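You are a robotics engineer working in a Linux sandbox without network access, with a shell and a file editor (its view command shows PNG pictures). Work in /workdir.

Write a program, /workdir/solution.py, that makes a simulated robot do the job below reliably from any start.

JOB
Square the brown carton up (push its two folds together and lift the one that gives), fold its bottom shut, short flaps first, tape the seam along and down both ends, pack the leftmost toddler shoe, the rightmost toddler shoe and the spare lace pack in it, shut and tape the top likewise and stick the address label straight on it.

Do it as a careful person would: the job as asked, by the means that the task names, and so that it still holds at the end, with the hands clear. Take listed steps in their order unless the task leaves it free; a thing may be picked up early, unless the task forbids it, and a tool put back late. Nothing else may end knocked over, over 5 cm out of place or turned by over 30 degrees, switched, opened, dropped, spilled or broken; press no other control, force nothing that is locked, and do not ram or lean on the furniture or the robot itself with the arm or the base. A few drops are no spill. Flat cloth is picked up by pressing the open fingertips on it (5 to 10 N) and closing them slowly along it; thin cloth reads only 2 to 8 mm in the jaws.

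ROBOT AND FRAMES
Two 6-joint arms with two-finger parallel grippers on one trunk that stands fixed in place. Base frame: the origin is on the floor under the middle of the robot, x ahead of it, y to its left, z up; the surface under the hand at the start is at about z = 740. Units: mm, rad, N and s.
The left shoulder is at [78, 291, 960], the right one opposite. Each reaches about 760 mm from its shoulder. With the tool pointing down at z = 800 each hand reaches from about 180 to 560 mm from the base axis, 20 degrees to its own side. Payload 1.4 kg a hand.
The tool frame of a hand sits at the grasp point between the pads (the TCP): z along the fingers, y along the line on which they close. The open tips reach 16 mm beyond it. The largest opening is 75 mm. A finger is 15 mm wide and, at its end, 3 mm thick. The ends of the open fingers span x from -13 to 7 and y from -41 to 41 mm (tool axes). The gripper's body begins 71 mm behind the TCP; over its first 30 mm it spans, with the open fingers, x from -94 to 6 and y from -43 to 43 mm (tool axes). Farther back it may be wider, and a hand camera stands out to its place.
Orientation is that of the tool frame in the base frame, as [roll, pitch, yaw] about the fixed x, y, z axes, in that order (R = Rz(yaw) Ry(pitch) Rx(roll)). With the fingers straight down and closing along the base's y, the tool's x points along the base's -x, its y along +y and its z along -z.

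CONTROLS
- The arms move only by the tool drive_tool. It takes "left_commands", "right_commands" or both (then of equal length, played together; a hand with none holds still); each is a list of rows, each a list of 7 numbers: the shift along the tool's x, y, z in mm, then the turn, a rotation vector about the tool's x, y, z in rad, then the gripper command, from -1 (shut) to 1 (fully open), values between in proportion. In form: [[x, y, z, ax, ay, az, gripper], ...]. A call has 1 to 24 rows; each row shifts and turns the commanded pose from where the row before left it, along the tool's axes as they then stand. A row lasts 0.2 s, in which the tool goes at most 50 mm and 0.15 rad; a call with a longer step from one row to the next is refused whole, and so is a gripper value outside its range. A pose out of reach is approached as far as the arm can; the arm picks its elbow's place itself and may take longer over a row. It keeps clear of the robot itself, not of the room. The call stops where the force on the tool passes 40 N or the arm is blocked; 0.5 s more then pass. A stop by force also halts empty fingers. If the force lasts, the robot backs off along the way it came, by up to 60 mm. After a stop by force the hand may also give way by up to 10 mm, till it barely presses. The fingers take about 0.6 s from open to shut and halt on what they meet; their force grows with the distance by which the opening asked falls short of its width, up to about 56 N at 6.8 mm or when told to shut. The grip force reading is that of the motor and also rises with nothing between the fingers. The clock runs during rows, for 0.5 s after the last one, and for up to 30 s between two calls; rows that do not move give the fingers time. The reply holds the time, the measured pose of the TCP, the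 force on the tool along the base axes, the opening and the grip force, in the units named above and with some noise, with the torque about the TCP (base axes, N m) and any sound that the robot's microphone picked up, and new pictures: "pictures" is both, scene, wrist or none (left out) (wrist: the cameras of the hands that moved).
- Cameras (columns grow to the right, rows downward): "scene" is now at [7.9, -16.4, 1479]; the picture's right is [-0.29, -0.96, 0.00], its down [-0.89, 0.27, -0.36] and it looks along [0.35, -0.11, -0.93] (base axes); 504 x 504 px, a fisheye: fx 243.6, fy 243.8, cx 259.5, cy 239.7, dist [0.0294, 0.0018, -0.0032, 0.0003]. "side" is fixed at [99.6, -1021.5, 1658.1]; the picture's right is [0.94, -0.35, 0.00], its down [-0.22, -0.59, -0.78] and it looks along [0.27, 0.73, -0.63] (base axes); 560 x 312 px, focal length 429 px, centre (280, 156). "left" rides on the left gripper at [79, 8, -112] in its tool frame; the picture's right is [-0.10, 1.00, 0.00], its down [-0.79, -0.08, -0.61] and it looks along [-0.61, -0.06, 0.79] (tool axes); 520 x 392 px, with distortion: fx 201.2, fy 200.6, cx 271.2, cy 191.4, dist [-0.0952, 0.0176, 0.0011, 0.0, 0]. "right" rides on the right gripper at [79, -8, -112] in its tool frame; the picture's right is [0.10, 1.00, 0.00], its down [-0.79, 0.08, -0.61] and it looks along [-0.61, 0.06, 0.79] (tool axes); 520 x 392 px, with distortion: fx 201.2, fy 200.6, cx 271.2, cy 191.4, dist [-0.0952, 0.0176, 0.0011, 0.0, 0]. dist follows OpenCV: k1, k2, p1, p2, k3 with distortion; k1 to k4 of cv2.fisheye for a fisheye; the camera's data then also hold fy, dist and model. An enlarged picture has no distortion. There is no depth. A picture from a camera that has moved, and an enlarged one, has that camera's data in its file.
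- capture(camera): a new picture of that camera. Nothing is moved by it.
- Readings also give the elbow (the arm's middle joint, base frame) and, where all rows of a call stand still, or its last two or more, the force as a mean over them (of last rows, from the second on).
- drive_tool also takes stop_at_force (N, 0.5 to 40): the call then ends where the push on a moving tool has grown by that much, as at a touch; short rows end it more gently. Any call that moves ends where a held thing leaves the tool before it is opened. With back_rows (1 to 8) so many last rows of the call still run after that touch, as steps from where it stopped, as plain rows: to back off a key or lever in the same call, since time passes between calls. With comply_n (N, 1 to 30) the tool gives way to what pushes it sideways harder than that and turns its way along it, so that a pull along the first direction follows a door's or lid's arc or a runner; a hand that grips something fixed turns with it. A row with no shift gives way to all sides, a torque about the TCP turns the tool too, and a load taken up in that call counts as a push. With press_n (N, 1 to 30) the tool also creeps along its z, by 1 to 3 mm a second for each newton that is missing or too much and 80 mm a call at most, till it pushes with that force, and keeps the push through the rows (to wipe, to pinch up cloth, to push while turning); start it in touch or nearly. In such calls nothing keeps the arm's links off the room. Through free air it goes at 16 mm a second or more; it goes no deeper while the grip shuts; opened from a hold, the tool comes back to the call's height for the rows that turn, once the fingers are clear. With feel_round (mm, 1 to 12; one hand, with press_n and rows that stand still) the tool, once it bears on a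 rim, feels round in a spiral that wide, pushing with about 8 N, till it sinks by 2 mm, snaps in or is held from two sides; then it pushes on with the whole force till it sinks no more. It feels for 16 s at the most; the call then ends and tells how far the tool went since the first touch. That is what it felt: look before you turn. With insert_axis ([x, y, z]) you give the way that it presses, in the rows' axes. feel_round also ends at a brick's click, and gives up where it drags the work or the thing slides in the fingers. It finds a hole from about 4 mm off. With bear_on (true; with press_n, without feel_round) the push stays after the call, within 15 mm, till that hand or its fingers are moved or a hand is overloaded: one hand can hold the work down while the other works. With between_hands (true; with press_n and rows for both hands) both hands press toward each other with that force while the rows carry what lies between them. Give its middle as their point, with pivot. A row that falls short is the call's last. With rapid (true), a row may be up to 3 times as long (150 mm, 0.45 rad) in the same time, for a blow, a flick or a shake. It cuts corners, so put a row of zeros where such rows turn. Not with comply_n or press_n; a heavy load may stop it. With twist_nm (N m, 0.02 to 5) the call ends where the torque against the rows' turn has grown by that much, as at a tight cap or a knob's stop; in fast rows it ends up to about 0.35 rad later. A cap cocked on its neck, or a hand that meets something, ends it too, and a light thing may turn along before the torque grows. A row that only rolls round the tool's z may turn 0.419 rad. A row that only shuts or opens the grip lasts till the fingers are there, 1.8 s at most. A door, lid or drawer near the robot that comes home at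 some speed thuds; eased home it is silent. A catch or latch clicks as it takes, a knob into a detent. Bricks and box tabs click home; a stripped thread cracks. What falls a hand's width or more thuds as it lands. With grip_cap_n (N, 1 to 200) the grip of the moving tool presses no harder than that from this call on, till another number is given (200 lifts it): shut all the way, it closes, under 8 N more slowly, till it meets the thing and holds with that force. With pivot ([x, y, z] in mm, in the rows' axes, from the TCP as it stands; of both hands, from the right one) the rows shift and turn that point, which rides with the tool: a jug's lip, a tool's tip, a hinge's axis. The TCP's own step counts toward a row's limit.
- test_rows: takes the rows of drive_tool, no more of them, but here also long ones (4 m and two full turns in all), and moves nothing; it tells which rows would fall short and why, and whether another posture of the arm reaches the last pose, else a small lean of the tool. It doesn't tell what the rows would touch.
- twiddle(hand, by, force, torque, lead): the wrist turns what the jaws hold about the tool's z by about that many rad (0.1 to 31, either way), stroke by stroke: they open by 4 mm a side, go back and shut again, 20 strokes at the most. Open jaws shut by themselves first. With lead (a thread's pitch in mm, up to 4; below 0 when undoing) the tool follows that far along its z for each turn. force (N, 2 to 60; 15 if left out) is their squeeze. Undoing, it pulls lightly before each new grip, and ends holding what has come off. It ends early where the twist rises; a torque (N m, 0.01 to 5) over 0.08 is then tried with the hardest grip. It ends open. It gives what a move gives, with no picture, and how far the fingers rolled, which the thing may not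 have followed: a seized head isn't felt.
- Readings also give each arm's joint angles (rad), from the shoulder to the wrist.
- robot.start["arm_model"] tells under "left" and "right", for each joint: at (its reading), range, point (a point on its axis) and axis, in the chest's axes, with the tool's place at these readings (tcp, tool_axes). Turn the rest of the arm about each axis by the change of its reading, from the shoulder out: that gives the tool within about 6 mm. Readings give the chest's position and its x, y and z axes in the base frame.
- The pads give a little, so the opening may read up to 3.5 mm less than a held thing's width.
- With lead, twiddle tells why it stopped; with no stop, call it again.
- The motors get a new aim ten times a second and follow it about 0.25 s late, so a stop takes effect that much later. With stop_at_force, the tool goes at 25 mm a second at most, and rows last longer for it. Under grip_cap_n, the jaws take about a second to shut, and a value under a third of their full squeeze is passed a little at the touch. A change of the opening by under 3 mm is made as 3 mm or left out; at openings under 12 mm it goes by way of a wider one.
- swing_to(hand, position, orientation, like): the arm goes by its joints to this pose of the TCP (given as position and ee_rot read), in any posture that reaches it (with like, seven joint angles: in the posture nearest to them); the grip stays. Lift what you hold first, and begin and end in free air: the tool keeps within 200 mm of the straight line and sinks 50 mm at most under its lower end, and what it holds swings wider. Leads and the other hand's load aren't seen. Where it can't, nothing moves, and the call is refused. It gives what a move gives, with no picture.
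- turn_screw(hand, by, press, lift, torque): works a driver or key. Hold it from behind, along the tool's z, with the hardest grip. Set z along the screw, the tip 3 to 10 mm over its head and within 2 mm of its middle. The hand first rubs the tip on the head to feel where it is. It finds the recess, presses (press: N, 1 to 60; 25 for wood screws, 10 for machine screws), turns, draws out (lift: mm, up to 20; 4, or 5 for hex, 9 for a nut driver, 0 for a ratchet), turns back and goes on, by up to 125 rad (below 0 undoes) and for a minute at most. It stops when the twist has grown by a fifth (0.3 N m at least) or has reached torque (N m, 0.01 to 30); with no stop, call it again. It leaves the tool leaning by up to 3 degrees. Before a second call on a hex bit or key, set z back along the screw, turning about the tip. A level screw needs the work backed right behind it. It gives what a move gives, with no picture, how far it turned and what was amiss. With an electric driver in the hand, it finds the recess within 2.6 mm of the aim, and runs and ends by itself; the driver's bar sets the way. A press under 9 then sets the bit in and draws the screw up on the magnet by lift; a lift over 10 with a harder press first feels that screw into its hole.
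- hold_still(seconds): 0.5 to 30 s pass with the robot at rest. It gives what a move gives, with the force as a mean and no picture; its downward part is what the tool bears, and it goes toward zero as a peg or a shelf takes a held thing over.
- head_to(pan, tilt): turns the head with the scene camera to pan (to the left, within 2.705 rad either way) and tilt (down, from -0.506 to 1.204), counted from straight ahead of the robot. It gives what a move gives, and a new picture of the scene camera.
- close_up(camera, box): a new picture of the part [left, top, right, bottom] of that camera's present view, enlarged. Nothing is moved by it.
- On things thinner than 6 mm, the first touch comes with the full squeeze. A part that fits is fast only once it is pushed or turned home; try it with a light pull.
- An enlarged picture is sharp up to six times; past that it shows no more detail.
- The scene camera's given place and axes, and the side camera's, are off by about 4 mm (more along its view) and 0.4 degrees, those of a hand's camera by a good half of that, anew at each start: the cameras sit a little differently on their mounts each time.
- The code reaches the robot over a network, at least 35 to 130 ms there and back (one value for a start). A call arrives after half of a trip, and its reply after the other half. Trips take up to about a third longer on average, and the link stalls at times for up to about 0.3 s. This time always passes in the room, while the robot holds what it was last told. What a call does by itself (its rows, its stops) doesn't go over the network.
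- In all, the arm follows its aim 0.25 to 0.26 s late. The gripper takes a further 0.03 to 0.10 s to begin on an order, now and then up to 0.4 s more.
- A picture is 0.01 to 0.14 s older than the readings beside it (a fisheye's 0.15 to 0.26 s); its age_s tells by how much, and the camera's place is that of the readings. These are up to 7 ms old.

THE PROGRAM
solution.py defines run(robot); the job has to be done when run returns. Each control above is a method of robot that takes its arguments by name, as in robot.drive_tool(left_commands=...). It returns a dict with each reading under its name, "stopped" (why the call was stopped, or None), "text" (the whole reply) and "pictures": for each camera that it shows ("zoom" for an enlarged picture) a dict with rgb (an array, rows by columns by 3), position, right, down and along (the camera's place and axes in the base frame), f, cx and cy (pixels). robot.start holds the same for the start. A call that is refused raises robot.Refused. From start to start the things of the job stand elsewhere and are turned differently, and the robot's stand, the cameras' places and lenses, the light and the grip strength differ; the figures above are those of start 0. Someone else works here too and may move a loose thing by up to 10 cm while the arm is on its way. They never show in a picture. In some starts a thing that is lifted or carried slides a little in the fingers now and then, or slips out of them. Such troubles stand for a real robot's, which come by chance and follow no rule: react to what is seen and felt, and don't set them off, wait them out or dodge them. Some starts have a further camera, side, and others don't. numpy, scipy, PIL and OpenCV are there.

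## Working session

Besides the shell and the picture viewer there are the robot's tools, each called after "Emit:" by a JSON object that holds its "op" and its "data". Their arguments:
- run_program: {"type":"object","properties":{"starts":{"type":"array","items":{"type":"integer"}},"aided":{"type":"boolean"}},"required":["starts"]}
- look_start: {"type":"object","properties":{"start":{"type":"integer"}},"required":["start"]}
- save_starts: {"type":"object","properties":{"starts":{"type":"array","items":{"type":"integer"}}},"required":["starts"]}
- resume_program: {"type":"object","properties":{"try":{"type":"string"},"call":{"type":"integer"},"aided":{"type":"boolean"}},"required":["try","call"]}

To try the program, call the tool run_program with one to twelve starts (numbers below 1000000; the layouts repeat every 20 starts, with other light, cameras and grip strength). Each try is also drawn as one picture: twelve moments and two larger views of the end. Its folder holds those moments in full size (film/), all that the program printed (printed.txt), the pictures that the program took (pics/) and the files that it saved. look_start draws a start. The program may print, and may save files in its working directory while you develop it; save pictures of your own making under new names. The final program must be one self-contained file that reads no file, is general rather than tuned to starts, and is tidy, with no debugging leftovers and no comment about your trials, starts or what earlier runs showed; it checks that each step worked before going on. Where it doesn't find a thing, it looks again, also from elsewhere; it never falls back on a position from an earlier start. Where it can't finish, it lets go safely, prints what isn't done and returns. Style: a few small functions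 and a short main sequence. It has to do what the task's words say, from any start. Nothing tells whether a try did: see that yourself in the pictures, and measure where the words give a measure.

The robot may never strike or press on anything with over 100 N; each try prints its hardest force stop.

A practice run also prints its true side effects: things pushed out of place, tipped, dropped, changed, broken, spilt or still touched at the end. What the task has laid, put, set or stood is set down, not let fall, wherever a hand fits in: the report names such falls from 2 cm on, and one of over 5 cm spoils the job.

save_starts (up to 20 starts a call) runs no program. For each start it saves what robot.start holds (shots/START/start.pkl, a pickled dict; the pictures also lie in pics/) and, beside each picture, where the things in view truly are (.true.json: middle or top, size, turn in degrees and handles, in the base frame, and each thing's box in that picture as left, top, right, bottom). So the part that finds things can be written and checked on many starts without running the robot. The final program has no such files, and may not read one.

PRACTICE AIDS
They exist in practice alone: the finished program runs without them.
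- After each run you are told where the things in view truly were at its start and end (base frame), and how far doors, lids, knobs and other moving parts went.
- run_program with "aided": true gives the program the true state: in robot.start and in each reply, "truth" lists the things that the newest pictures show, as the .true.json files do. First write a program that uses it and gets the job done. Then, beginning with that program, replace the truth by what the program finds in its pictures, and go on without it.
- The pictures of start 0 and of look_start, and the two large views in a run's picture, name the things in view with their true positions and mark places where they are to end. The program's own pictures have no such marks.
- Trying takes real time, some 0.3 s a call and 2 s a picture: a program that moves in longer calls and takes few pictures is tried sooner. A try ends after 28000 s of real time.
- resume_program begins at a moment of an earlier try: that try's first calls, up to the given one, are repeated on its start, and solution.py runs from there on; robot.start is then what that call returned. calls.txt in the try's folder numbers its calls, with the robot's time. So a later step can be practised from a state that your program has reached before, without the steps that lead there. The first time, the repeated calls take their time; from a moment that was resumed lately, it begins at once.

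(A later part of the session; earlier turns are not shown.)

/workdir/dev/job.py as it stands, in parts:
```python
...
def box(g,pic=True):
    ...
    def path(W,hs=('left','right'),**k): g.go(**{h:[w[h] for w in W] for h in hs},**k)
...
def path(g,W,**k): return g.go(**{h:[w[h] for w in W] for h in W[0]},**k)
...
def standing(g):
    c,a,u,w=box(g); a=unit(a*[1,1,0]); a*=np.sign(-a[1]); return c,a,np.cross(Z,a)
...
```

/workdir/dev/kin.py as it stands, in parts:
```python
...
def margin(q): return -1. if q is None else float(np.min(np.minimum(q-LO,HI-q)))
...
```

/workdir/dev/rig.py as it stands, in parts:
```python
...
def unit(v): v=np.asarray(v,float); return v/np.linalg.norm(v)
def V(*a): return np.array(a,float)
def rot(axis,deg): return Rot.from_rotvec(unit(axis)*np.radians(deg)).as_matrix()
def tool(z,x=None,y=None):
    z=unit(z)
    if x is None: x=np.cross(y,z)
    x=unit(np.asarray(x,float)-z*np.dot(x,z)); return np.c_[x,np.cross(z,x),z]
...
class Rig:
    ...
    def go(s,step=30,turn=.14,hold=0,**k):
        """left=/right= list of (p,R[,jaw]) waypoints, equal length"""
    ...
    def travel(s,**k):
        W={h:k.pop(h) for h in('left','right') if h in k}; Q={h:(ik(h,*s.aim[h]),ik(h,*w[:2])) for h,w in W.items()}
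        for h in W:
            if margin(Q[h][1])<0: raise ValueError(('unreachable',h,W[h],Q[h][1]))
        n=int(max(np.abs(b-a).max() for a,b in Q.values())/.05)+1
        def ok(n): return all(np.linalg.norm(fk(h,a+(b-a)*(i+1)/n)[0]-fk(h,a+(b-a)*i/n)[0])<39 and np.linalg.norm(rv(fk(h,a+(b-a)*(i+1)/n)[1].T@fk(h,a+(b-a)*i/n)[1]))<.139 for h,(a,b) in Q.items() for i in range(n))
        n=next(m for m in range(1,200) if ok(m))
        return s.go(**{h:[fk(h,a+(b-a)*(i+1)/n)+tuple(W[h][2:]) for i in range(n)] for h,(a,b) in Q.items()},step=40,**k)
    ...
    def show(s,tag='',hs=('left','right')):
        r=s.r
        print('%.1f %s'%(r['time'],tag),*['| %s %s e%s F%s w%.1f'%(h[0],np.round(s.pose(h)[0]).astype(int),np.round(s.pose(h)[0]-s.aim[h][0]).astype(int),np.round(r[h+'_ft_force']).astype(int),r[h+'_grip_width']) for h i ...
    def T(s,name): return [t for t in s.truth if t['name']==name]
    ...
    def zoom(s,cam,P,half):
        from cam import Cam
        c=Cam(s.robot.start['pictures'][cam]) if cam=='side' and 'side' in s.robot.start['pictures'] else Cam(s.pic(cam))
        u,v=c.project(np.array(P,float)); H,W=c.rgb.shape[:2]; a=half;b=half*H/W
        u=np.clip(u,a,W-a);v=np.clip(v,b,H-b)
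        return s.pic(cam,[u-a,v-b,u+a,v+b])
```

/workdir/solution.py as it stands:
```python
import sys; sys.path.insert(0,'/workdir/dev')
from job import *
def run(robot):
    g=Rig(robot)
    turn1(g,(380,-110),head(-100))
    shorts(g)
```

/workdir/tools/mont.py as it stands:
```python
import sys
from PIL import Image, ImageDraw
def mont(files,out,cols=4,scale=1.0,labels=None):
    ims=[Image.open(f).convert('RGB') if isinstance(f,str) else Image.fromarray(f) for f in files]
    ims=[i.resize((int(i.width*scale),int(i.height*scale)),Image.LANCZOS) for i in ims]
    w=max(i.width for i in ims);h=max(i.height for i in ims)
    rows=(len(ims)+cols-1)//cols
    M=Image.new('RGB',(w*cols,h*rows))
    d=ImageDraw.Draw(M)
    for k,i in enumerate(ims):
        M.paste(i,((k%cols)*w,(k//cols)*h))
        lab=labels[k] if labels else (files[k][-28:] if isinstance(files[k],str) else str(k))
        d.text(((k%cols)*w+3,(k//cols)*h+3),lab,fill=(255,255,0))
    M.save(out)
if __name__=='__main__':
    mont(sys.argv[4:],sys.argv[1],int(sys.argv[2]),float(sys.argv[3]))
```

```bash
cd /workdir; cat dev/job.py; echo ------; cat dev/gun.py; echo -----; cat dev/kin.py; echo -----; cat dev/col.py
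```

```text
from gun import *
from col import *
def box(g,pic=True):
    "true centre and axes (a: left->right wall, u: bottom->top, w: front->back)"
    if pic: g.pic('scene'); T={t['name']:t for t in g.truth}; g.pic('side'); T.update({t['name']:t for t in g.truth})
    else: T={t['name']:t for t in g.truth}
    P={k:V(*T[n]['centre']) for k,n in dict(l='brown carton left wall',r='brown carton right wall',b='brown carton back wall',f='brown carton').items() if n in T}
    c=(P['l']+P['r'])/2 if 'l' in P and 'r' in P else (P['b']+P['f'])/2
    a=unit(P['r']-c if 'r' in P else c-P['l']); w=P['b']-c if 'b' in P else c-P['f']; w=unit(w-a*(w@a))
    print('    box',c,'a',a,'w',w,' '.join('%s=%.0f'%(''.join(w[0] for w in n.split()[2:]),t['now']) for n,t in sorted(T.items()) if 'now' in t and 'carton' in n))
    return c,a,np.cross(w,a),w
def square(g):
    t=g.T('brown carton left wall')[0]; yaw=g.T('brown carton inside')[0]['yaw']
    a=head(yaw); u=np.cross(Z,a)
    L=V(*t['centre'])-a*85; L[2]=740
    Rl=tool(-Z+a*.75,x=-u); Rr=tool(-Z,x=-u)
    g.go(left=(L-a*30+Z*100,Rl,-1),right=(L+a*440+Z*100,Rr,-1))
    g.go(left=(L-a*30+Z*10,Rl,-1),right=(L+a*440+Z*13,Rr,-1),step=12)
    g.go(left=(L-a*2+Z*12,None),right=(L+a*408+Z*14,None),step=4,hold=2)
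    g.go(left=pushed('left',g.pose('left')[0],Rl,a*8-Z*2),right=pushed('right',g.pose('right')[0],Rr,-a*8),step=6,hold=2)
    pl,pr=g.pose('left')[0],g.pose('right')[0]
    def corner(th,sh): k=np.radians(th); return pr+a*(170*(np.cos(k)-1)+sh-5)+Z*(170*np.sin(k)-2)
    def lean(d): return tool(-Z*np.cos(np.radians(d))+a*np.sin(np.radians(d)),x=-u)
    def stop(F,th,sh): R=lean(np.clip(th-60,37,52)); return pushed('left',pl+a*sh+16*(Rl[:,2]-R[:,2])+Z*(6 if sh else 0),R,a*F-Z*(0 if sh else 2))
    def at(F,th,sh,o=0):
        C=corner(th,sh); s=14+np.clip(th-25,0,30)*.3
        return dict(left=stop(F,th,sh),right=pushed('right',C-Z*(s-16)+a*(1+s*.28+o/2),Rr,-unit(C-pl-a*sh)*F)+(o/37.5-1,))
    def fork(F,th,sh,out=0):
        R=lean(th/2-90); return dict(left=stop(F,th,sh),right=pushed('right',corner(th,sh)+R[:,2]*(25/np.tan(np.radians(th/2))-16-out),R,R[:,2]*F)+(50/37.5-1,))
    def path(W,hs=('left','right'),**k): g.go(**{h:[w[h] for w in W] for h in hs},**k)
    path([at(F,th,0) for F,th in ((25,3),(25,8),(15,15),(8,25),(5,40),(3,60),(2,80))],step=6)
    sh=70
    path([at(1,80,1),at(1,80,sh),at(1,90,sh,25),at(1,100,sh,50)],step=10,hold=1); box(g)
    w=fork(0,100,sh); w['right']=(corner(100,sh)+a*6+Z*6+lean(-40)@V(0,-25,-16),lean(-40))
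    path([w],step=8,hold=1); box(g); g.zoom('side',corner(100,sh),40)
    path([fork(2,t,sh) for t in (100,113)],step=8,hold=1); box(g); g.zoom('side',corner(110,sh),40)
    g.go(left=(g.aim['left'][0]-a*120+Z*130,None),step=12); box(g)
    path([fork(3,t,sh) for t in (125,135,143)],['right'],step=8,hold=2); box(g); g.show('over'); g.zoom('side',corner(140,sh),40)
    path([fork(0,t,sh,o) for t,o in ((130,0),(115,0),(100,5),(90,15),(90,60))],['right'],step=8); box(g)
def pivot(g,C,a,F,half=123.5,pitch=15):
    "both closed fingertips on the end walls at C"
    f=np.cross(Z,a); o={}
    for h,k in SIDE.items():
        R=rot(a,pitch)@tool(-Z*np.cos(.66)+a*k*np.sin(.66),x=-f); P=C-a*k*half
        o[h]=pushed(h,P-R[:,2]*16-a*k*2,R,a*k*F+Z*.55*(F>0))+(-1,)
    return o
def path(g,W,**k): return g.go(**{h:[w[h] for w in W] for h in W[0]},**k)
def turn1(g,to,a2,F=5):
    c,a,f,w=box(g); a=unit(a*[1,1,0]); f=np.cross(Z,a)
    C=c-f*35; C[2]=740+45; C-=a*5
    g.go(**{h:(V(*g.aim[h][0][:2],max(g.aim[h][0][2],950)),None,-1) for h in SIDE})
    g.travel(**pivot(g,V(*C[:2],940),a,0,160)); path(g,[pivot(g,C,a,0,145)],step=20,hold=1); g.show('beside')
    path(g,[pivot(g,C,a,0),pivot(g,C,a,F)],step=6,hold=2)
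    E=V(*to,740+172)-np.cross(Z,a2)*43
    path(g,[pivot(g,C+(E+Z*36-C)*t,unit(a*(1-t)+a2*t),F) for t in(.25,.5,.75,1)],step=8,hold=2); g.show('up'); box(g)
    path(g,[pivot(g,E,a2,F)],step=5,hold=2); g.show('down'); box(g)
    path(g,[pivot(g,E,a2,0),pivot(g,E,a2,0,160),pivot(g,E+Z*60,a2,0,175,30)],step=8)
def standing(g):
    c,a,u,w=box(g); a=unit(a*[1,1,0]); a*=np.sign(-a[1]); return c,a,np.cross(Z,a)
def short_pose(c,a,ang,r=62,out=0):
    f=np.cross(Z,a); o={}; t=np.radians(ang)
    for h,k in SIDE.items():
        s=-a*k; R=rot(a,12)@tool(-Z+a*k*.5,x=s); T=c+s*120+Z*46.6+f*10+(Z*np.cos(t)-s*np.sin(t))*r+(s*np.cos(t)+Z*np.sin(t))*(5+out)
        o[h]=(T-R@V(-3,0,15),R,-1)
    return o
def shorts(g):
    c,a,f=standing(g)
    g.travel(**short_pose(c,a,-25,75,20))
    for top in (90,115,140):
        path(g,[short_pose(c,a,t) for t in np.arange(-15,top+1,15 if top==90 else 13 if top==115 else 15.5)],step=12,hold=2); g.show(top); box(g); g.zoom('side',c+Z*60,70)
        path(g,[short_pose(c,a,t) for t in np.linspace(top,-15,8)],step=15); box(g)
    g.zoom('side',c+Z*60,70)
------
from rig import *
ROLLER=V(141,-50,0); GRASP=V(-50,-17.5,0)
def grasp_R(gam):
    k=np.radians(gam); return tool(V(np.sin(k),0,-np.cos(k)),x=V(np.cos(k),0,np.sin(k)))
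def gun_R(e,alpha):
    k=np.radians(alpha); h=e*np.cos(k)+Z*np.sin(k); zg=-np.cross(e,Z); X=-h
    return np.c_[X,np.cross(zg,X),zg]
def gun_tool(roller,e,alpha,gam,grasp=GRASP):
    G=gun_R(e,alpha); return roller+G@(grasp-ROLLER),G@grasp_R(gam)
def pick_gun(g,gam=30):
    t=g.T('red tape gun')[0]
    X=head(t['yaw']); G=np.c_[X,np.cross(Z,X),Z]; p=V(*t['centre'])+G@GRASP; R=G@grasp_R(gam)
    g.travel(right=(p-R[:,2]*100,R,.4)); g.go(right=(p-Z*4,R),step=10,hold=1)
    g.grip('right',-1); g.by('right',Z*160,step=12)
def gun_truth(g):
    t=g.T('red tape gun')
    if not t: return
    t=t[0]; p,R=g.pose('right'); print('    gun',t['centre'],t['yaw'],t['tilt'],t['size'],'in tool c',R.T@(t['centre']-p),'h',R.T@(t['handles'][0]-p),[x for x in g.truth if 'tape' in x['name'] and 'gun' not in x['name']])
def look_from(pos,at,up=Z):
    "tool pose whose left camera is at pos and looks at the point (above the fingers in the picture)"
    d=unit(V(*at)-pos); r=unit(np.cross(d,up)); dn=np.cross(d,r)
    C=np.c_[r,dn,d]@Rx(np.radians(-14)); M=np.c_[unit([-.10,1,0]),np.cross(unit([-.61,-.06,.79]),unit([-.10,1,0])),unit([-.61,-.06,.79])]
    U,_,W=np.linalg.svd(C@M.T); R=U@W
    return pos-R@V(79,8,-112),R
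W_GUN=5.5
def gun_cmd(roller,e,alpha,gam=30,F=V(0,0,0)):
    p,R=gun_tool(roller,e,alpha,gam); q=ik('right',p,R); G=gun_R(e,alpha)
    if margin(q)<0: print('GUN UNREACH',roller,alpha,q)
    tau=jac('right',q,roller+G@(V(25,0,0)-ROLLER))[:3].T@(Z*W_GUN)+jac('right',q,roller)[:3].T@F
    return fk('right',q+tau/KP)
-----
import numpy as np
from scipy.spatial.transform import Rotation as Rot
LO=np.array([-2.58309,-1.53589,0.03491,-1.53589,0.03491,-2.05949]); HI=np.array([3.01942,2.05949,3.05433,1.53589,3.10669,2.05949])
SIDE={'left':1,'right':-1}
L1,L2,L3=264.,np.hypot(245,60),74.; B2=np.arctan2(60,245)
def Rx(a): c,s=np.cos(a),np.sin(a); return np.array([[1,0,0],[0,c,-s],[0,s,c]])
def Ry(a): c,s=np.cos(a),np.sin(a); return np.array([[c,0,s],[0,1,0],[-s,0,c]])
def Rz(a): c,s=np.cos(a),np.sin(a); return np.array([[c,-s,0],[s,c,0],[0,0,1]])
DOWN=np.diag([-1.,1,-1]); TIP=np.array([44,0,166.3])
def fk(h,q,full=False):
    k=SIDE[h]; A=Rz(-k*q[0]); b=np.array([60,300.*k,960])
    p2=b+A@[20,0,0]; p3=p2+A@Ry(q[1])@[0,0,L1]; s=q[1]+q[2]-np.pi/2
    p4=p3+A@Ry(s)@[245,0,60]; R4=A@Ry(s+q[3]-np.pi/2); w=p4+R4@[0,0,-L3]
    R5=R4@Rx(k*(q[4]-np.pi/2)); R=R5@Rz(k*q[5])@DOWN; p=w+R@TIP
    if not full: return p,R
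    P=np.array([b,p2,p3,p4,w,w]); ax=np.array([[0,0,-k],A[:,1],A[:,1],A[:,1],k*R4[:,0],k*R5[:,2]])
    return p,R,P,ax
def ik(h,p,R):
    k=SIDE[h]; w=p-R@TIP-np.array([60,300.*k,960]); yaw=np.arctan2(w[1],w[0])
    M=Rz(-yaw)@R@DOWN   # = Ry(s) Rx(b) Rz(c)
    b=np.arcsin(np.clip(-M[1,2],-1,1)); s=np.arctan2(M[0,2],M[2,2]); c=np.arctan2(M[1,0],M[1,1])
    r=np.hypot(w[0],w[1])-20+L3*np.sin(s); z=w[2]+L3*np.cos(s); d=np.hypot(r,z)
    if d>L1+L2-1e-6 or d<20: return None
    q2=np.arctan2(r,z)-np.arccos((L1*L1+d*d-L2*L2)/(2*L1*d))
    q3=np.pi-np.arccos((L1*L1+L2*L2-d*d)/(2*L1*L2))+B2
    return np.array([-k*yaw,q2,q3,(s-q2-q3+np.pi+np.pi)%(2*np.pi)-np.pi,k*b+np.pi/2,k*c])
def margin(q): return -1. if q is None else float(np.min(np.minimum(q-LO,HI-q)))
def jac(h,q,at=None):
    p,R,P,ax=fk(h,q,True); p=p if at is None else at
    return np.r_[np.cross(ax,p-P).T/1000,ax.T]
KP=np.array([80,80,80,10,10,10.])
def pushed(h,p,R,F,at=None):
    """command that makes the tool at (p,R) push with F (N) at point at"""
    q=ik(h,p,R); return fk(h,q+jac(h,q,at)[:3].T@F/KP)
-----
from rig import *
def balls(o=0):
    B=[]
    for z,x,r in((13,-3,3),(5,2,4),(5,-12,4),(-10,0,6),(-10,-25,6),(-30,-3,9),(-30,-25,9),(-30,-43,9),(-55,-7,13),(-55,-35,13),(-55,-62,13)):
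        B+=[(x,s*min(o/2+r*.7,43-r),z,r) for s in(1,-1)]
    B+=[(x,y,-86,15) for x in(-9,-32,-56,-79) for y in(-28,0,28)]
    B+=[(-44,0,-125,32),(-44,0,-166,38),(79,0,-114,22),(45,0,-120,8),(15,0,-125,8)]
    return np.array(B,float)
def spheres(h,p,R,o=0,arm=True):
    B=balls(o); P=p+B[:,:3]@R.T; r=B[:,3]; q=ik(h,p,R)
    if arm and q is not None:
        J=fk(h,q,True)[2]; t=np.linspace(0,1,6)[:,None]
        P=np.r_[P,J[1]+(J[2]-J[1])*t,J[2]+(J[3]-J[2])*t,[(J[3]+J[4])/2]]; r=np.r_[r,[42]*6,[40]*6,35]
    return P,r
def gap(S,box):
    c,A,half=box; d=np.abs((S[0]-c)@A)-half
    return float((np.linalg.norm(np.maximum(d,0),axis=1)+np.minimum(d.max(1),0)-S[1]).min())
def apart(S,T): return float((np.linalg.norm(S[0][:,None]-T[0],axis=2)-S[1][:,None]-T[1]).min())
def flapbox(c,a,side,ang):
    "flap on top of a standing carton with wall centre c; side: outward unit vector"
    short=abs(side@a)>.7; H=c+side*(120 if short else 85)+Z*(46.6 if short else 51); k=np.radians(ang)
    d=Z*np.cos(k)-side*np.sin(k); n=side*np.cos(k)+Z*np.sin(k)
    return H+d*43+n*1.75,np.c_[d,n,np.cross(d,n)],V(43,1.75,82 if short else 118)
def wallbox(c,a,side):
    short=abs(side@a)>.7
    return c+side*(121.75 if short else 86.75),np.c_[Z,side,np.cross(Z,side)],V(46.6 if short else 51,1.75,88 if short else 123)
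PLATE=(V(45,0,835),np.eye(3),V(115,430,25))
```

```bash
cd /workdir; ls; cat dev/cam.py; cat tools/pv.py; cat tools/dry.py
```

```text
dev
pics
runs
shots
solution.py
start0
tools
v
import numpy as np, cv2, json
from PIL import Image
class Cam:
    def __init__(s,p):
        s.rgb=p['rgb']; s.pos=np.array(p['position'],float)
        U,_,V=np.linalg.svd(np.c_[p['right'],p['down'],p['along']]); s.R=U@V
        s.f=np.array([p['f'],p.get('fy',p['f'])]); s.c=np.array([p['cx'],p['cy']]); s.model=p.get('model'); s.dist=np.array(p.get('dist',[0,0,0,0,0]),float)
    def project(s,P):
        Q=(np.asarray(P,float)-s.pos)@s.R
        if s.model=='fisheye':
            r=np.hypot(Q[...,0],Q[...,1])+1e-9; t=np.arctan2(r,Q[...,2]); k=s.dist; t2=t*t
            d=t*(1+t2*(k[0]+t2*(k[1]+t2*(k[2]+t2*k[3]))))
            return Q[...,:2]*(d/r)[...,None]*s.f+s.c
        z=np.maximum(Q[...,2],1e-3); x=Q[...,0]/z;y=Q[...,1]/z; r2=x*x+y*y;k=s.dist
        g=1+r2*(k[0]+r2*(k[1]+r2*k[4]))
        return np.stack([x*g+2*k[2]*x*y+k[3]*(r2+2*x*x),y*g+k[2]*(r2+2*y*y)+2*k[3]*x*y],-1)*s.f+s.c
    def ray(s,uv):
        uv=np.asarray(uv,float); n=((uv-s.c)/s.f).reshape(-1,1,2)
        if s.model=='fisheye':
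            d=np.linalg.norm(n[:,0],axis=1)+1e-12;t=d.copy();k=s.dist
            for _ in range(8): t2=t*t; t=d/(1+t2*(k[0]+t2*(k[1]+t2*(k[2]+t2*k[3]))))
            v=np.c_[n[:,0]*(np.sin(t)/d)[:,None],np.cos(t)]
        else:
            m=cv2.undistortPointsIter(n,np.eye(3),s.dist,None,None,(3,30,1e-9))[:,0]; v=np.c_[m,np.ones(len(m))]; v/=np.linalg.norm(v,axis=1)[:,None]
        return (v@s.R.T).reshape(uv.shape[:-1]+(3,))
    def onz(s,uv,z):
        d=s.ray(uv); return s.pos+d*((z-s.pos[2])/d[...,2])[...,None]
    def top(s,z,x0,x1,y0,y1,res=2.):
        X,Y=np.meshgrid(np.arange(x1,x0,-res),np.arange(y1,y0,-res),indexing='ij')
        uv=s.project(np.stack([X,Y,np.full_like(X,z)],-1)).astype(np.float32)
        return cv2.remap(s.rgb,uv[...,0],uv[...,1],cv2.INTER_CUBIC)
def load(f):
    f=f[:-4] if f.endswith('.png') else f
    p=json.load(open(f+'.json')); p['rgb']=np.array(Image.open(f+'.png').convert('RGB')); return Cam(p)
# pv.py [run-prefix|last] cols scale [slice a:b:c] [pattern]
import sys,glob,os
sys.path.insert(0,'/workdir/tools')
from mont import mont
if os.path.exists('/workdir/v/a.png'): os.remove('/workdir/v/a.png')
run=sys.argv[1]
d=sorted(glob.glob('/workdir/runs/*'))[-1] if run=='last' else sorted(glob.glob('/workdir/runs/'+run+'*'))[-1]
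pat=sys.argv[5] if len(sys.argv)>5 else 'pics/*'
fs=[f for f in sorted(glob.glob(d+'/'+pat+'.png')) if '/000_' not in f]
if len(sys.argv)>4:
    a=sys.argv[4]
    if ':' in a: fs=fs[slice(*[int(x) if x else None for x in a.split(':')])]
    else: fs=[fs[int(i)] for i in a.split(',')]
print(d,len(fs))
mont(fs,'/workdir/v/a.png',int(sys.argv[2]),float(sys.argv[3]),[os.path.basename(f)[:-4] for f in fs])
"""dry run: python tools/dry.py RUN TIME  -> runs solution.py on a perfect mock robot from that logged moment (catches errors / reach)"""
import sys,json,glob,os,pickle,runpy,tempfile; sys.path.insert(0,'/workdir/dev')
from rig import *
d=glob.glob('/workdir/runs/%03d_*'%int(sys.argv[1]))[0]; T=float(sys.argv[2]); k=int(d.split('start')[1])%20
L=[json.loads(l) for l in open(d+'/log.jsonl')]; S=pickle.load(open(f'/workdir/shots/{k}/start.pkl','rb'))
class M:
    Refused=Exception
    def __init__(s):
        E=[e for e in L if e['time']<=T+.05]; tr={}
        for e in E or L[:1]:
            for t in e.get('truth',[]): tr[t['name']+(str(round(t['centre'][0]/60)) if t['name']=='toddler shoe' else '')]=t
        s.start=dict(E[-1] if E else S); s.start['pictures']=S['pictures']; s.start['truth']=list(tr.values()); s.r=dict(s.start)
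        s.cmd={h:(np.array(E[-1]['aim'][h][0]),np.array(E[-1]['aim'][h][1])) if E else (np.array(S[h+'_position']),Rot.from_euler('xyz',S[h+'_ee_rot']).as_matrix()) for h in SIDE}
    def out(s):
        r=dict(s.r,text='',stopped=None)
        for h,(p,R) in s.cmd.items():
            r[h+'_position']=list(p); r[h+'_ee_rot']=eul(R); q=ik(h,p,R)
            if q is not None: r[h+'_joint angles']=list(np.insert(q,2,0))
        s.r=r; return r
    def drive_tool(s,**k):
        for h in SIDE:
            for row in k.get(h+'_commands',[]):
                assert np.linalg.norm(row[:3])<=50.01 and np.linalg.norm(row[3:6])<=.1501 and abs(row[6])<=1,row
                p,R=s.cmd[h]; s.cmd[h]=(p+R@row[:3],R@Rot.from_rotvec(row[3:6]).as_matrix())
        return s.out()
    def swing_to(s,hand,position,orientation,**k): s.cmd[hand]=(np.array(position),Rot.from_euler('xyz',orientation).as_matrix()); return s.out()
    def __getattr__(s,n): return lambda **k:s.out()
os.chdir(tempfile.mkdtemp()); runpy.run_path('/workdir/solution.py')['run'](M())
```

Emit:
{"op": "resume_program", "data": {"try": "020_start3", "call": 29, "aided": true}}

```text
start 3: the program ran to its end; ended at 99 s after 39 calls; force stops 0; side effects: shoe carton right bottom is still touched; shoe carton front bottom is still touched; picture: runs/025_start3/film.png
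truly, at the start (base frame, mm): brown carton middle [405.0, -44.0, 742.0], turned -102.0 degrees; toddler shoe middle [570.0, 231.0, 771.0], turned -128.0 degrees; brown carton inside top [362.0, -34.0, 828.0], turned -102.0 degrees; toddler shoe middle [501.0, 129.0, 771.0], turned -113.0 degrees; spare lace pack middle [434.0, 261.0, 754.0], turned -31.0 degrees; address label middle [673.0, 30.0, 815.0], turned -102.0 degrees; brown carton front bottom flap middle [313.0, -24.0, 742.0], turned to 0.0 degrees (shut 90.0, open 0.0); brown carton left bottom flap middle [325.0, 10.0, 749.0], turned to 0.0 degrees (shut 90.0, open 0.0); brown carton back bottom flap middle [278.0, -190.0, 752.0], turned to 0.0 degrees (shut 90.0, open 0.0); brown carton right bottom flap middle [274.0, -225.0, 745.0], turned to -0.0 degrees (shut 90.0, open 0.0); brown carton left wall middle [413.0, -9.0, 749.0], turned to 2.0 degrees (shut 90.0, open 0.0); brown carton back wall middle [370.0, -210.0, 752.0], turned to 178.0 degrees (shut 90.0, open 0.0); brown carton right wall middle [362.0, -244.0, 745.0], turned to 2.0 degrees (shut 90.0, open 0.0); brown carton left top flap middle [500.0, -28.0, 749.0], turned to 0.0 degrees (shut 90.0, open 0.0); brown carton front top flap middle [497.0, -63.0, 742.0], turned to 0.0 degrees (shut 90.0, open 0.0); brown carton back top flap middle [461.0, -229.0, 752.0], turned to 0.0 degrees (shut 90.0, open 0.0)
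truly, at the end (base frame, mm): brown carton middle [322.0, -164.0, 898.0], turned -73.0 degrees; toddler shoe middle [570.0, 231.0, 771.0], turned -128.0 degrees; brown carton inside top [408.0, -133.0, 932.0], turned -73.0 degrees; toddler shoe middle [502.0, 130.0, 771.0], turned -114.0 degrees; spare lace pack middle [434.0, 261.0, 754.0], turned -31.0 degrees; address label middle [673.0, 30.0, 815.0], turned -102.0 degrees; brown carton right bottom flap middle [449.0, -274.0, 997.0], turned to 3.9 degrees (shut 90.0, open 0.0); brown carton left bottom flap middle [378.0, -56.0, 968.0], turned to 14.0 degrees (shut 90.0, open 0.0); brown carton right wall middle [443.0, -291.0, 909.0], turned to 65.4 degrees (shut 90.0, open 0.0); brown carton front bottom flap middle [311.0, -156.0, 989.0], turned to -25.1 degrees (shut 90.0, open 0.0); brown carton left wall middle [373.0, -59.0, 879.0], turned to 65.4 degrees (shut 90.0, open 0.0); brown carton back bottom flap middle [501.0, -172.0, 981.0], turned to -1.5 degrees (shut 90.0, open 0.0); brown carton back wall middle [493.0, -186.0, 889.0], turned to 114.6 degrees (shut 90.0, open 0.0); brown carton right top flap middle [436.0, -305.0, 820.0], turned to -0.5 degrees (shut 90.0, open 0.0); brown carton front top flap middle [309.0, -180.0, 807.0], turned to -8.8 degrees (shut 90.0, open 0.0); brown carton left top flap middle [366.0, -74.0, 790.0], turned to 1.4 degrees (shut 90.0, open 0.0)
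truly, parts that move: brown carton front bottom flap turns from 90 (shut) to 0 (open) degrees: 0 at the start, -30.8 to 0.2 on the way, -25.1 at the end; brown carton left bottom flap turns from 90 (shut) to 0 (open) degrees: 0 at the start, 0 to 29.4 on the way, 14 at the end; brown carton back bottom flap turns from 90 (shut) to 0 (open) degrees: 0 at the start, -4 to 0 on the way, -1.5 at the end; brown carton right bottom flap turns from 90 (shut) to 0 (open) degrees: -0 at the start, -0 to 6.3 on the way, 3.9 at the end; brown carton left wall turns from 90 (shut) to 0 (open) degrees: 2 at the start, 2 to 82.9 on the way, 65.4 at the end; brown carton back wall turns from 90 (shut) to 0 (open) degrees: 178 at the start, 97.1 to 178 on the way, 114.6 at the end; brown carton right wall turns from 90 (shut) to 0 (open) degrees: 2 at the start, 2 to 82.9 on the way, 65.4 at the end; brown carton left top flap turns from 90 (shut) to 0 (open) degrees: 0 at the start, 0 to 2 on the way, 1.4 at the end
    box [ 383.5 -119.   828. ] a [-0.25 -0.97  0.  ] w [ 0. -0.  1.] bbf=0 btf=0 bw=97 fbf=0 ftf=0 lbf=-0 ltf=1 lw=83 rbf=0 rtf=0 rw=83
52.2 beside | l [391  47 804] e[ 4 -1  7] F[1 1 3] w0.0 | r [ 310 -258  802] e[ 2 -2  5] F[-1  0  3] w0.0
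61.3 up | l [355  28 956] e[  2  13 -16] F[ 0  3 -3] w0.0 | r [ 312 -233  957] e[  2 -11 -12] F[-1 -2 -3] w0.0
    box [ 364.5 -115.   896. ] a [-0.1  -0.99  0.  ] w [ 0.95 -0.1  -0.29] bbf=-0 bw=100 fbf=0 ftf=-0 lbf=-0 ltf=1 lw=80 rbf=0 rtf=-0 rw=80
64.2 down | l [355  28 933] e[ 2 13 -3] F[1 4 1] w0.0 | r [ 313 -233  930] e[  2 -11  -3] F[-1 -4  2] w0.0
    box [ 375.  -117.   881.5] a [-0.09 -1.   -0.  ] w [ 0.99 -0.09 -0.06] bbf=-0 bw=103 fbf=0 ftf=-0 lbf=-0 ltf=1 lw=77 rbf=0 rtf=-0 rw=77
    box [ 373.  -115.5  876. ] a [-0.08 -1.    0.  ] w [ 1.   -0.08  0.  ] bbf=-0 bw=103 fbf=0 ftf=-0 lbf=-0 ltf=1 lw=77 rbf=0 rtf=-0 rw=77
76.0 90 | l [399 -42 964] e[13  7 24] F[0 3 6] w0.0 | r [ 385 -206  954] e[ 10 -22  15] F[ 1 -7  7] w0.0
    box [ 412. -132.  876.] a [ 0.34 -0.94  0.  ] w [0.94 0.34 0.  ] bbf=-4 bw=146 fbf=-24 ftf=-3 lbf=28 ltf=1 lw=34 rbf=6 rtf=-0 rw=34
    box [ 409.  -163.5  891. ] a [ 0.3  -0.95  0.1 ] w [ 0.95  0.3  -0.09] bbf=-2 bw=113 fbf=-22 ftf=-0 lbf=12 ltf=1 lw=67 rbf=5 rtf=-0 rw=67
85.5 115 | l [413 -48 955] e[27 -3 42] F[ 4  2 10] w0.0 | r [ 388 -197  942] e[ 13 -10  30] F[-1 -5 16] w0.0
    box [ 424. -141.  874.] a [ 0.19 -0.98  0.  ] w [0.98 0.19 0.05] bbf=-2 bw=153 fbf=-29 ftf=-22 lbf=29 ltf=1 lw=27 rbf=3 rtf=-1 rw=27
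    box [ 405.  -168.5  893.5] a [ 0.32 -0.94  0.12] w [ 0.95  0.31 -0.1 ] bbf=-2 bw=113 fbf=-25 ftf=-8 lbf=14 ltf=1 lw=67 rbf=3 rtf=-1 rw=67
95.1 140 | l [424 -48 944] e[ 37 -17  54] F[ 3  2 10] w0.0 | r [ 390 -186  938] e[16 15 48] F[-6 -1 22] w0.0
    box [ 422.5 -138.   874. ] a [ 0.17 -0.99  0.  ] w [0.98 0.17 0.05] bbf=-2 bw=156 fbf=-31 ftf=-23 lbf=29 ltf=2 lw=24 rbf=3 rtf=-9 rw=24
    box [ 408. -175.  894.] a [ 0.29 -0.95  0.12] w [ 0.95  0.27 -0.12] bbf=-2 bw=115 fbf=-25 ftf=-9 lbf=14 ltf=1 lw=65 rbf=4 rtf=-0 rw=65
```

```bash
cd /workdir; python tools/pv.py last 2 0.9 0:4 'pics/*zoom'
```

```text
/workdir/runs/025_start3 4
```

View /workdir/v/a.png

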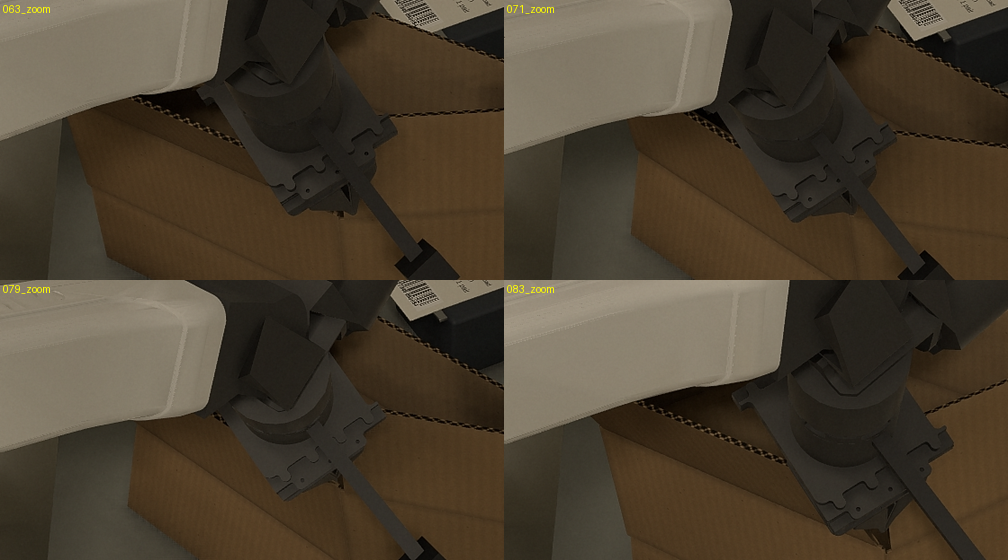

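```bash
cd /workdir; ls runs/025_start3/pics | head -50; python tools/pv.py last 3 0.66 2:8 'pics/*scene'
```

```text
039_side.json
039_side.png
040_scene.json
040_scene.png
041_side.json
041_side.png
050_scene.json
050_scene.png
051_side.json
051_side.png
053_scene.json
053_scene.png
054_side.json
054_side.png
056_scene.json
056_scene.png
057_side.json
057_side.png
061_scene.json
061_scene.png
062_side.json
062_side.png
063_zoom.json
063_zoom.png
065_scene.json
065_scene.png
066_side.json
066_side.png
069_scene.json
069_scene.png
070_side.json
070_side.png
071_zoom.json
071_zoom.png
073_scene.json
073_scene.png
074_side.json
074_side.png
077_scene.json
077_scene.png
078_side.json
078_side.png
079_zoom.json
079_zoom.png
081_scene.json
081_scene.png
082_side.json
082_side.png
083_zoom.json
083_zoom.png
/workdir/runs/025_start3 6
```

View /workdir/v/a.png

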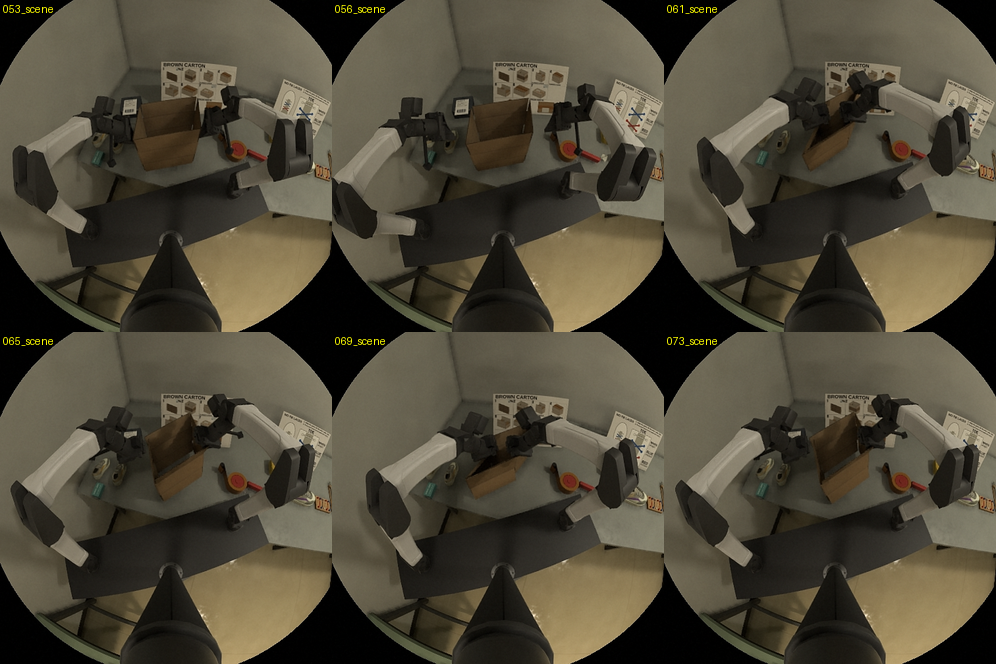

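```bash
cd /workdir
cut -c1-110 runs/025_start3/calls.txt | sed -n 28,62p
cat > /tmp/t.py <<E
import sys; sys.path.insert(0,'/workdir/dev')
from job import *
c=V(373,-115.5,876); a=unit([-.08,-1,0]); f=np.cross(Z,a)
for h,k in SIDE.items():
  for out in (0,15,30,45):
    for sx in (1,-1):
      t=np.radians(out); d=Z*np.cos(t)-f*np.sin(t); P=c-f*87+Z*51+d*70-a*k*60
      R=tool(-d,x=a*k*sx)
      q=ik(h,P,R); print(h,out,sx,round(margin(q),2),q)
E
python /tmp/t.py
```

```text
28 47.1 s capture
29 47.2 s capture
30 47.4 s capture
31 47.5 s capture
32 48.5 s drive_tool
33 49.8 s drive_tool
34 52.2 s drive_tool
35 54.8 s drive_tool
36 60.3 s drive_tool
37 61.3 s drive_tool
38 61.4 s capture
39 61.5 s capture
40 64.2 s drive_tool
41 64.3 s capture
42 64.4 s capture
43 68.2 s drive_tool
44 68.4 s capture
45 68.5 s capture
46 71.6 s drive_tool
47 76.0 s drive_tool
48 76.1 s capture
49 76.2 s capture
50 76.4 s close_up
51 80.0 s drive_tool
52 80.2 s capture
53 80.3 s capture
54 85.5 s drive_tool
55 85.7 s capture
56 85.8 s capture
57 85.9 s close_up
58 89.5 s drive_tool
59 89.7 s capture
60 89.8 s capture
61 95.1 s drive_tool
62 95.2 s capture
left 0 1 -0.35 [0.92 0.45 1.2  1.49 1.57 2.41]
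left 0 -1 -0.29 [ 1.05  0.93  0.39  1.82  1.57 -0.61]
left 15 1 -0.46 [1.05 0.24 1.52 1.23 1.79 2.52]
left 15 -1 0.14 [ 1.16  0.58  1.04  1.4   1.8  -0.5 ]
left 30 1 -0.57 [1.19 0.11 1.78 1.01 2.04 2.63]
left 30 -1 0.39 [ 1.29  0.44  1.35  1.15  2.06 -0.41]
left 45 1 -0.66 [1.34 0.05 2.   0.8  2.31 2.72]
left 45 -1 0.59 [ 1.41  0.38  1.59  0.94  2.33 -0.33]
right 0 1 0.03 [ 0.38 -0.14  1.89  1.39  1.57  2.03]
right 0 -1 0.15 [ 0.66  0.05  1.71  1.38  1.57 -0.83]
right 15 1 -0.11 [ 0.53 -0.41  2.12  1.21  1.72  2.17]
right 15 -1 0.34 [ 0.83 -0.15  1.93  1.2   1.78 -0.68]
right 30 1 -0.29 [ 0.77 -0.64  2.34  1.08  1.96  2.35]
right 30 -1 0.49 [ 1.05 -0.29  2.14  1.05  2.04 -0.5 ]
right 45 1 -0.55 [ 1.1  -0.78  2.53  1.02  2.28  2.61]
right 45 -1 0.59 [ 1.27 -0.33  2.32  0.94  2.33 -0.31]
```

```bash
cd /workdir; cat >> dev/job.py <<'E'
def pinch_long(g,h,c,a,out=25,along=55):
    f=np.cross(Z,a); k=SIDE[h]
    def at(deg,r): t=np.radians(deg); d=Z*np.cos(t)-f*np.sin(t); return c-f*86.75+Z*51+d*r-a*k*along
    t=np.radians(out); R=tool(-Z*np.cos(t)+f*np.sin(t),x=-a*k)
    g.travel(**{h:(at(0,86)-R[:,2]*60,R,.5)}); g.go(**{h:[(at(0,76),R),(at(out*.5,72),R)]},step=12)
    g.go(**{h:(at(out,72),R,-1)},step=6,hold=3)
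def one_short(h,c,a,ang,r=62,out=0,off=-25):
    f=np.cross(Z,a); t=np.radians(ang); k=SIDE[h]
    s=-a*k; R=rot(a,8)@tool(-Z+a*k*.3,x=s); T=c+s*120+Z*46.6+f*off+(Z*np.cos(t)-s*np.sin(t))*r+(s*np.cos(t)+Z*np.sin(t))*(5+out)
    return {h:(T-R@V(-3,0,15),R,-1)}
def front(g):
    "centre as if square, from the front wall"
    c,a,f=standing(g); t=g.T('brown carton')
    return c,a,f
E
cat > solution.py <<'E'
import sys; sys.path.insert(0,'/workdir/dev')
from job import *
def run(robot):
    g=Rig(robot)
    c,a,f=standing(g)
    c=c+a*-18+f*-2
    g.go(left=(g.aim['left'][0]+Z*70,None))
    pinch_long(g,'left',c,a); box(g)
    g.travel(**one_short('right',c,a,-35,75,25))
    for top in (60,90,115,140):
        path(g,[one_short('right',c,a,t) for t in np.linspace(-15,top,9)],step=12,hold=2); g.show(top); box(g); g.zoom('scene',c+Z*60,60)
        path(g,[one_short('right',c,a,t) for t in np.linspace(top,-15,8)],step=15); box(g)
    g.zoom('scene',c+Z*60,60)
E
python tools/dry.py 25 68.5 | grep -v box; grep -h '"time": 68.5' runs/025_start3/log.jsonl | python -c "
import sys,json
for l in sys.stdin:
    for t in json.loads(l)['truth']:
        if t['name'] in('brown carton','brown carton back wall'): print(t)"
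```

```text
Traceback (most recent call last):
  File "/workdir/tools/dry.py", line 28, in <module>
    os.chdir(tempfile.mkdtemp()); runpy.run_path('/workdir/solution.py')['run'](M())
                                  ~~~~~~~~~~~~~~~~~~~~~~~~~~~~~~~~~~~~~~~~~~~~~^^^^^
  File "/workdir/solution.py", line 8, in run
    pinch_long(g,'left',c,a); box(g)
    ~~~~~~~~~~^^^^^^^^^^^^^^
  File "/workdir/dev/job.py", line 77, in pinch_long
    g.travel(**{h:(at(0,86)-R[:,2]*60,R,.5)}); g.go(**{h:[(at(0,76),R),(at(out*.5,72),R)]},step=12)
    ~~~~~~~~^^^^^^^^^^^^^^^^^^^^^^^^^^^^^^^^^
  File "/workdir/dev/rig.py", line 87, in travel
    if margin(Q[h][1])<0: raise ValueError(('unreachable',h,W[h],Q[h][1]))
                          ^^^^^^^^^^^^^^^^^^^^^^^^^^^^^^^^^^^^^^^^^^^^^^^^
ValueError: ('unreachable', 'left', (array([ 265.27,  -33.39, 1067.38]), array([[ 0.08,  0.9 ,  0.42],
       [ 1.  , -0.07, -0.03],
       [ 0.  ,  0.42, -0.91]]), 0.5), array([ 1.23,  0.51,  0.89,  1.55,  1.97, -0.46]))
```

```bash
cd /workdir; sed -i "s/pinch_long(g,'left',c,a)/pinch_long(g,'left',c,a,35,40)/; s/c=c+a\*-18+f\*-2/c=c-a*19.6+f*2/" solution.py; sed -i "s/at(0,86)-R\[:,2\]\*60/at(0,86)-R[:,2]*45/" dev/job.py; python tools/dry.py 25 68.5 | grep -v box
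```

```text
68.2 60 | l [252 -46 986] e[0 0 0] F[ 3 -1  1] w0.0 | r [ 344 -170  971] e[0 0 0] F[-2  4 -4] w0.0
68.2 90 | l [252 -46 986] e[0 0 0] F[ 3 -1  1] w0.0 | r [ 344 -159  941] e[0 0 0] F[-2  4 -4] w0.0
68.2 115 | l [252 -46 986] e[0 0 0] F[ 3 -1  1] w0.0 | r [ 344 -163  914] e[0 0 0] F[-2  4 -4] w0.0
68.2 140 | l [252 -46 986] e[0 0 0] F[ 3 -1  1] w0.0 | r [ 343 -177  892] e[0 0 0] F[-2  4 -4] w0.0
```

Emit:
{"op": "resume_program", "data": {"try": "025_start3", "call": 45, "aided": true}}

```text
start 3: the program ran to its end; ended at 114 s after 43 calls; force stops 0; side effects: shoe carton front bottom is still touched; shoe carton right bottom is still touched; picture: runs/026_start3/film.png
truly, at the start (base frame, mm): brown carton middle [405.0, -44.0, 742.0], turned -102.0 degrees; toddler shoe middle [570.0, 231.0, 771.0], turned -128.0 degrees; brown carton inside top [362.0, -34.0, 828.0], turned -102.0 degrees; toddler shoe middle [501.0, 129.0, 771.0], turned -113.0 degrees; spare lace pack middle [434.0, 261.0, 754.0], turned -31.0 degrees; address label middle [673.0, 30.0, 815.0], turned -102.0 degrees; brown carton front bottom flap middle [313.0, -24.0, 742.0], turned to 0.0 degrees (shut 90.0, open 0.0); brown carton left bottom flap middle [325.0, 10.0, 749.0], turned to 0.0 degrees (shut 90.0, open 0.0); brown carton back bottom flap middle [278.0, -190.0, 752.0], turned to 0.0 degrees (shut 90.0, open 0.0); brown carton right bottom flap middle [274.0, -225.0, 745.0], turned to -0.0 degrees (shut 90.0, open 0.0); brown carton left wall middle [413.0, -9.0, 749.0], turned to 2.0 degrees (shut 90.0, open 0.0); brown carton back wall middle [370.0, -210.0, 752.0], turned to 178.0 degrees (shut 90.0, open 0.0); brown carton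 right wall middle [362.0, -244.0, 745.0], turned to 2.0 degrees (shut 90.0, open 0.0); brown carton left top flap middle [500.0, -28.0, 749.0], turned to 0.0 degrees (shut 90.0, open 0.0); brown carton front top flap middle [497.0, -63.0, 742.0], turned to 0.0 degrees (shut 90.0, open 0.0); brown carton back top flap middle [461.0, -229.0, 752.0], turned to 0.0 degrees (shut 90.0, open 0.0)
truly, at the end (base frame, mm): brown carton middle [313.0, -96.0, 868.0], turned -96.0 degrees; toddler shoe middle [570.0, 231.0, 771.0], turned -128.0 degrees; brown carton inside top [364.0, -102.0, 951.0], turned -96.0 degrees; toddler shoe middle [501.0, 132.0, 771.0], turned -116.0 degrees; spare lace pack middle [434.0, 261.0, 754.0], turned -31.0 degrees; address label middle [673.0, 30.0, 815.0], turned -102.0 degrees; brown carton right bottom flap middle [329.0, -205.0, 987.0], turned to 7.5 degrees (shut 90.0, open 0.0); brown carton front bottom flap middle [262.0, -91.0, 947.0], turned to -4.4 degrees (shut 90.0, open 0.0); brown carton right wall middle [375.0, -215.0, 911.0], turned to 97.0 degrees (shut 90.0, open 0.0); brown carton left bottom flap middle [354.0, 31.0, 991.0], turned to -0.2 degrees (shut 90.0, open 0.0); brown carton back bottom flap middle [414.0, -87.0, 1036.0], turned to 1.5 degrees (shut 90.0, open 0.0); brown carton left wall middle [400.0, 28.0, 914.0], turned to 97.0 degrees (shut 90.0, open 0.0); brown carton right top flap middle [421.0, -219.0, 833.0], turned to -0.6 degrees (shut 90.0, open 0.0); brown carton back wall middle [462.0, -91.0, 956.0], turned to 83.0 degrees (shut 90.0, open 0.0); brown carton front top flap middle [361.0, -100.0, 788.0], turned to 1.3 degrees (shut 90.0, open 0.0); brown carton left top flap middle [445.0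, 23.0, 836.0], turned to 1.3 degrees (shut 90.0, open 0.0)
truly, parts that move: brown carton front bottom flap turns from 90 (shut) to 0 (open) degrees: 0 at the start, -13.7 to 1 on the way, -4.4 at the end; brown carton left bottom flap turns from 90 (shut) to 0 (open) degrees: 0 at the start, -0.2 to 0 on the way, -0.2 at the end; brown carton back bottom flap turns from 90 (shut) to 0 (open) degrees: 0 at the start, 0 to 2.4 on the way, 1.5 at the end; brown carton right bottom flap turns from 90 (shut) to 0 (open) degrees: -0 at the start, -0 to 19.7 on the way, 7.5 at the end; brown carton left wall turns from 90 (shut) to 0 (open) degrees: 2 at the start, 2 to 135 on the way, 97 at the end; brown carton back wall turns from 90 (shut) to 0 (open) degrees: 178 at the start, 45 to 178 on the way, 83 at the end; brown carton right wall turns from 90 (shut) to 0 (open) degrees: 2 at the start, 2 to 135 on the way, 97 at the end; brown carton left top flap turns from 90 (shut) to 0 (open) degrees: 0 at the start, 0 to 1.4 on the way, 1.3 at the end
    box [ 373.  -115.5  876. ] a [-0.08 -1.    0.  ] w [ 1.   -0.08  0.  ] bbf=-0 bw=103 fbf=0 ftf=-0 lbf=-0 ltf=1 lw=77 rbf=0 rtf=-0 rw=77
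    box [ 387.5 -128.   919. ] a [-0.12 -0.99 -0.02] w [ 0.84 -0.11  0.53] bbf=-0 bw=104 fbf=-5 ftf=-0 lbf=-0 ltf=1 lw=76 rbf=0 rtf=-0 rw=76
84.4 60 | l [250 -40 976] e[ -3   6 -10] F[ 1 -4  0] w2.7 | r [ 343 -174  978] e[ 0 -4  7] F[-1 -2  3] w0.0
    box [375. -42. 900.] a [-0.09 -1.   -0.02] w [ 0.88 -0.09  0.47] bbf=-0 btf=1 bw=47 fbf=-8 ftf=-0 lbf=-0 lw=133 rbf=7 rtf=-0 rw=133
    box [389.5 -87.  915.5] a [-0.1  -0.99 -0.01] w [ 0.85 -0.09  0.51] bbf=-0 bw=78 fbf=-5 ftf=-0 lbf=-0 ltf=1 lw=102 rbf=2 rtf=-0 rw=102
91.9 90 | l [247 -38 973] e[ -5   8 -13] F[ 1 -3  0] w2.7 | r [ 352 -158  962] e[ 7  1 21] F[ 1 -4 10] w0.0
    box [369. -36. 892.] a [-0.07 -1.   -0.01] w [ 0.91 -0.07  0.41] bbf=0 btf=0 bw=45 fbf=-10 ftf=2 lbf=-0 lw=135 rbf=14 rtf=-0 rw=135
    box [386.5 -88.5 912. ] a [-0.1  -0.99 -0.01] w [ 0.85 -0.09  0.51] bbf=0 bw=79 fbf=-4 ftf=1 lbf=-0 ltf=1 lw=101 rbf=2 rtf=-0 rw=101
100.8 115 | l [250 -36 973] e[ -2   9 -13] F[ 2 -1  0] w2.7 | r [ 364 -149  954] e[20 14 39] F[-4 -4 17] w0.0
    box [371.5 -32.  890.5] a [-0.05 -1.   -0.  ] w [ 0.92 -0.05  0.39] bbf=2 btf=-4 bw=45 fbf=-12 ftf=2 lbf=-0 lw=135 rbf=18 rtf=-0 rw=135
    box [387.  -90.5 912.5] a [-0.1  -1.   -0.01] w [ 0.85 -0.09  0.52] bbf=1 bw=81 fbf=-4 ftf=1 lbf=-0 ltf=1 lw=99 rbf=6 rtf=-0 rw=99
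109.6 140 | l [252 -38 973] e[  0   8 -13] F[ 3 -1  0] w2.7 | r [ 377 -148  944] e[34 29 52] F[-4 -3 18] w0.0
    box [373. -35. 889.] a [-0.06 -1.    0.  ] w [ 0.93 -0.05  0.37] bbf=2 btf=-5 bw=45 fbf=-14 ftf=3 lbf=-0 lw=135 rbf=20 rtf=-1 rw=135
    box [387.5 -93.5 912.5] a [-0.1  -0.99 -0.01] w [ 0.86 -0.09  0.51] bbf=2 bw=83 fbf=-4 ftf=1 lbf=-0 ltf=1 lw=97 rbf=8 rtf=-1 rw=97
```

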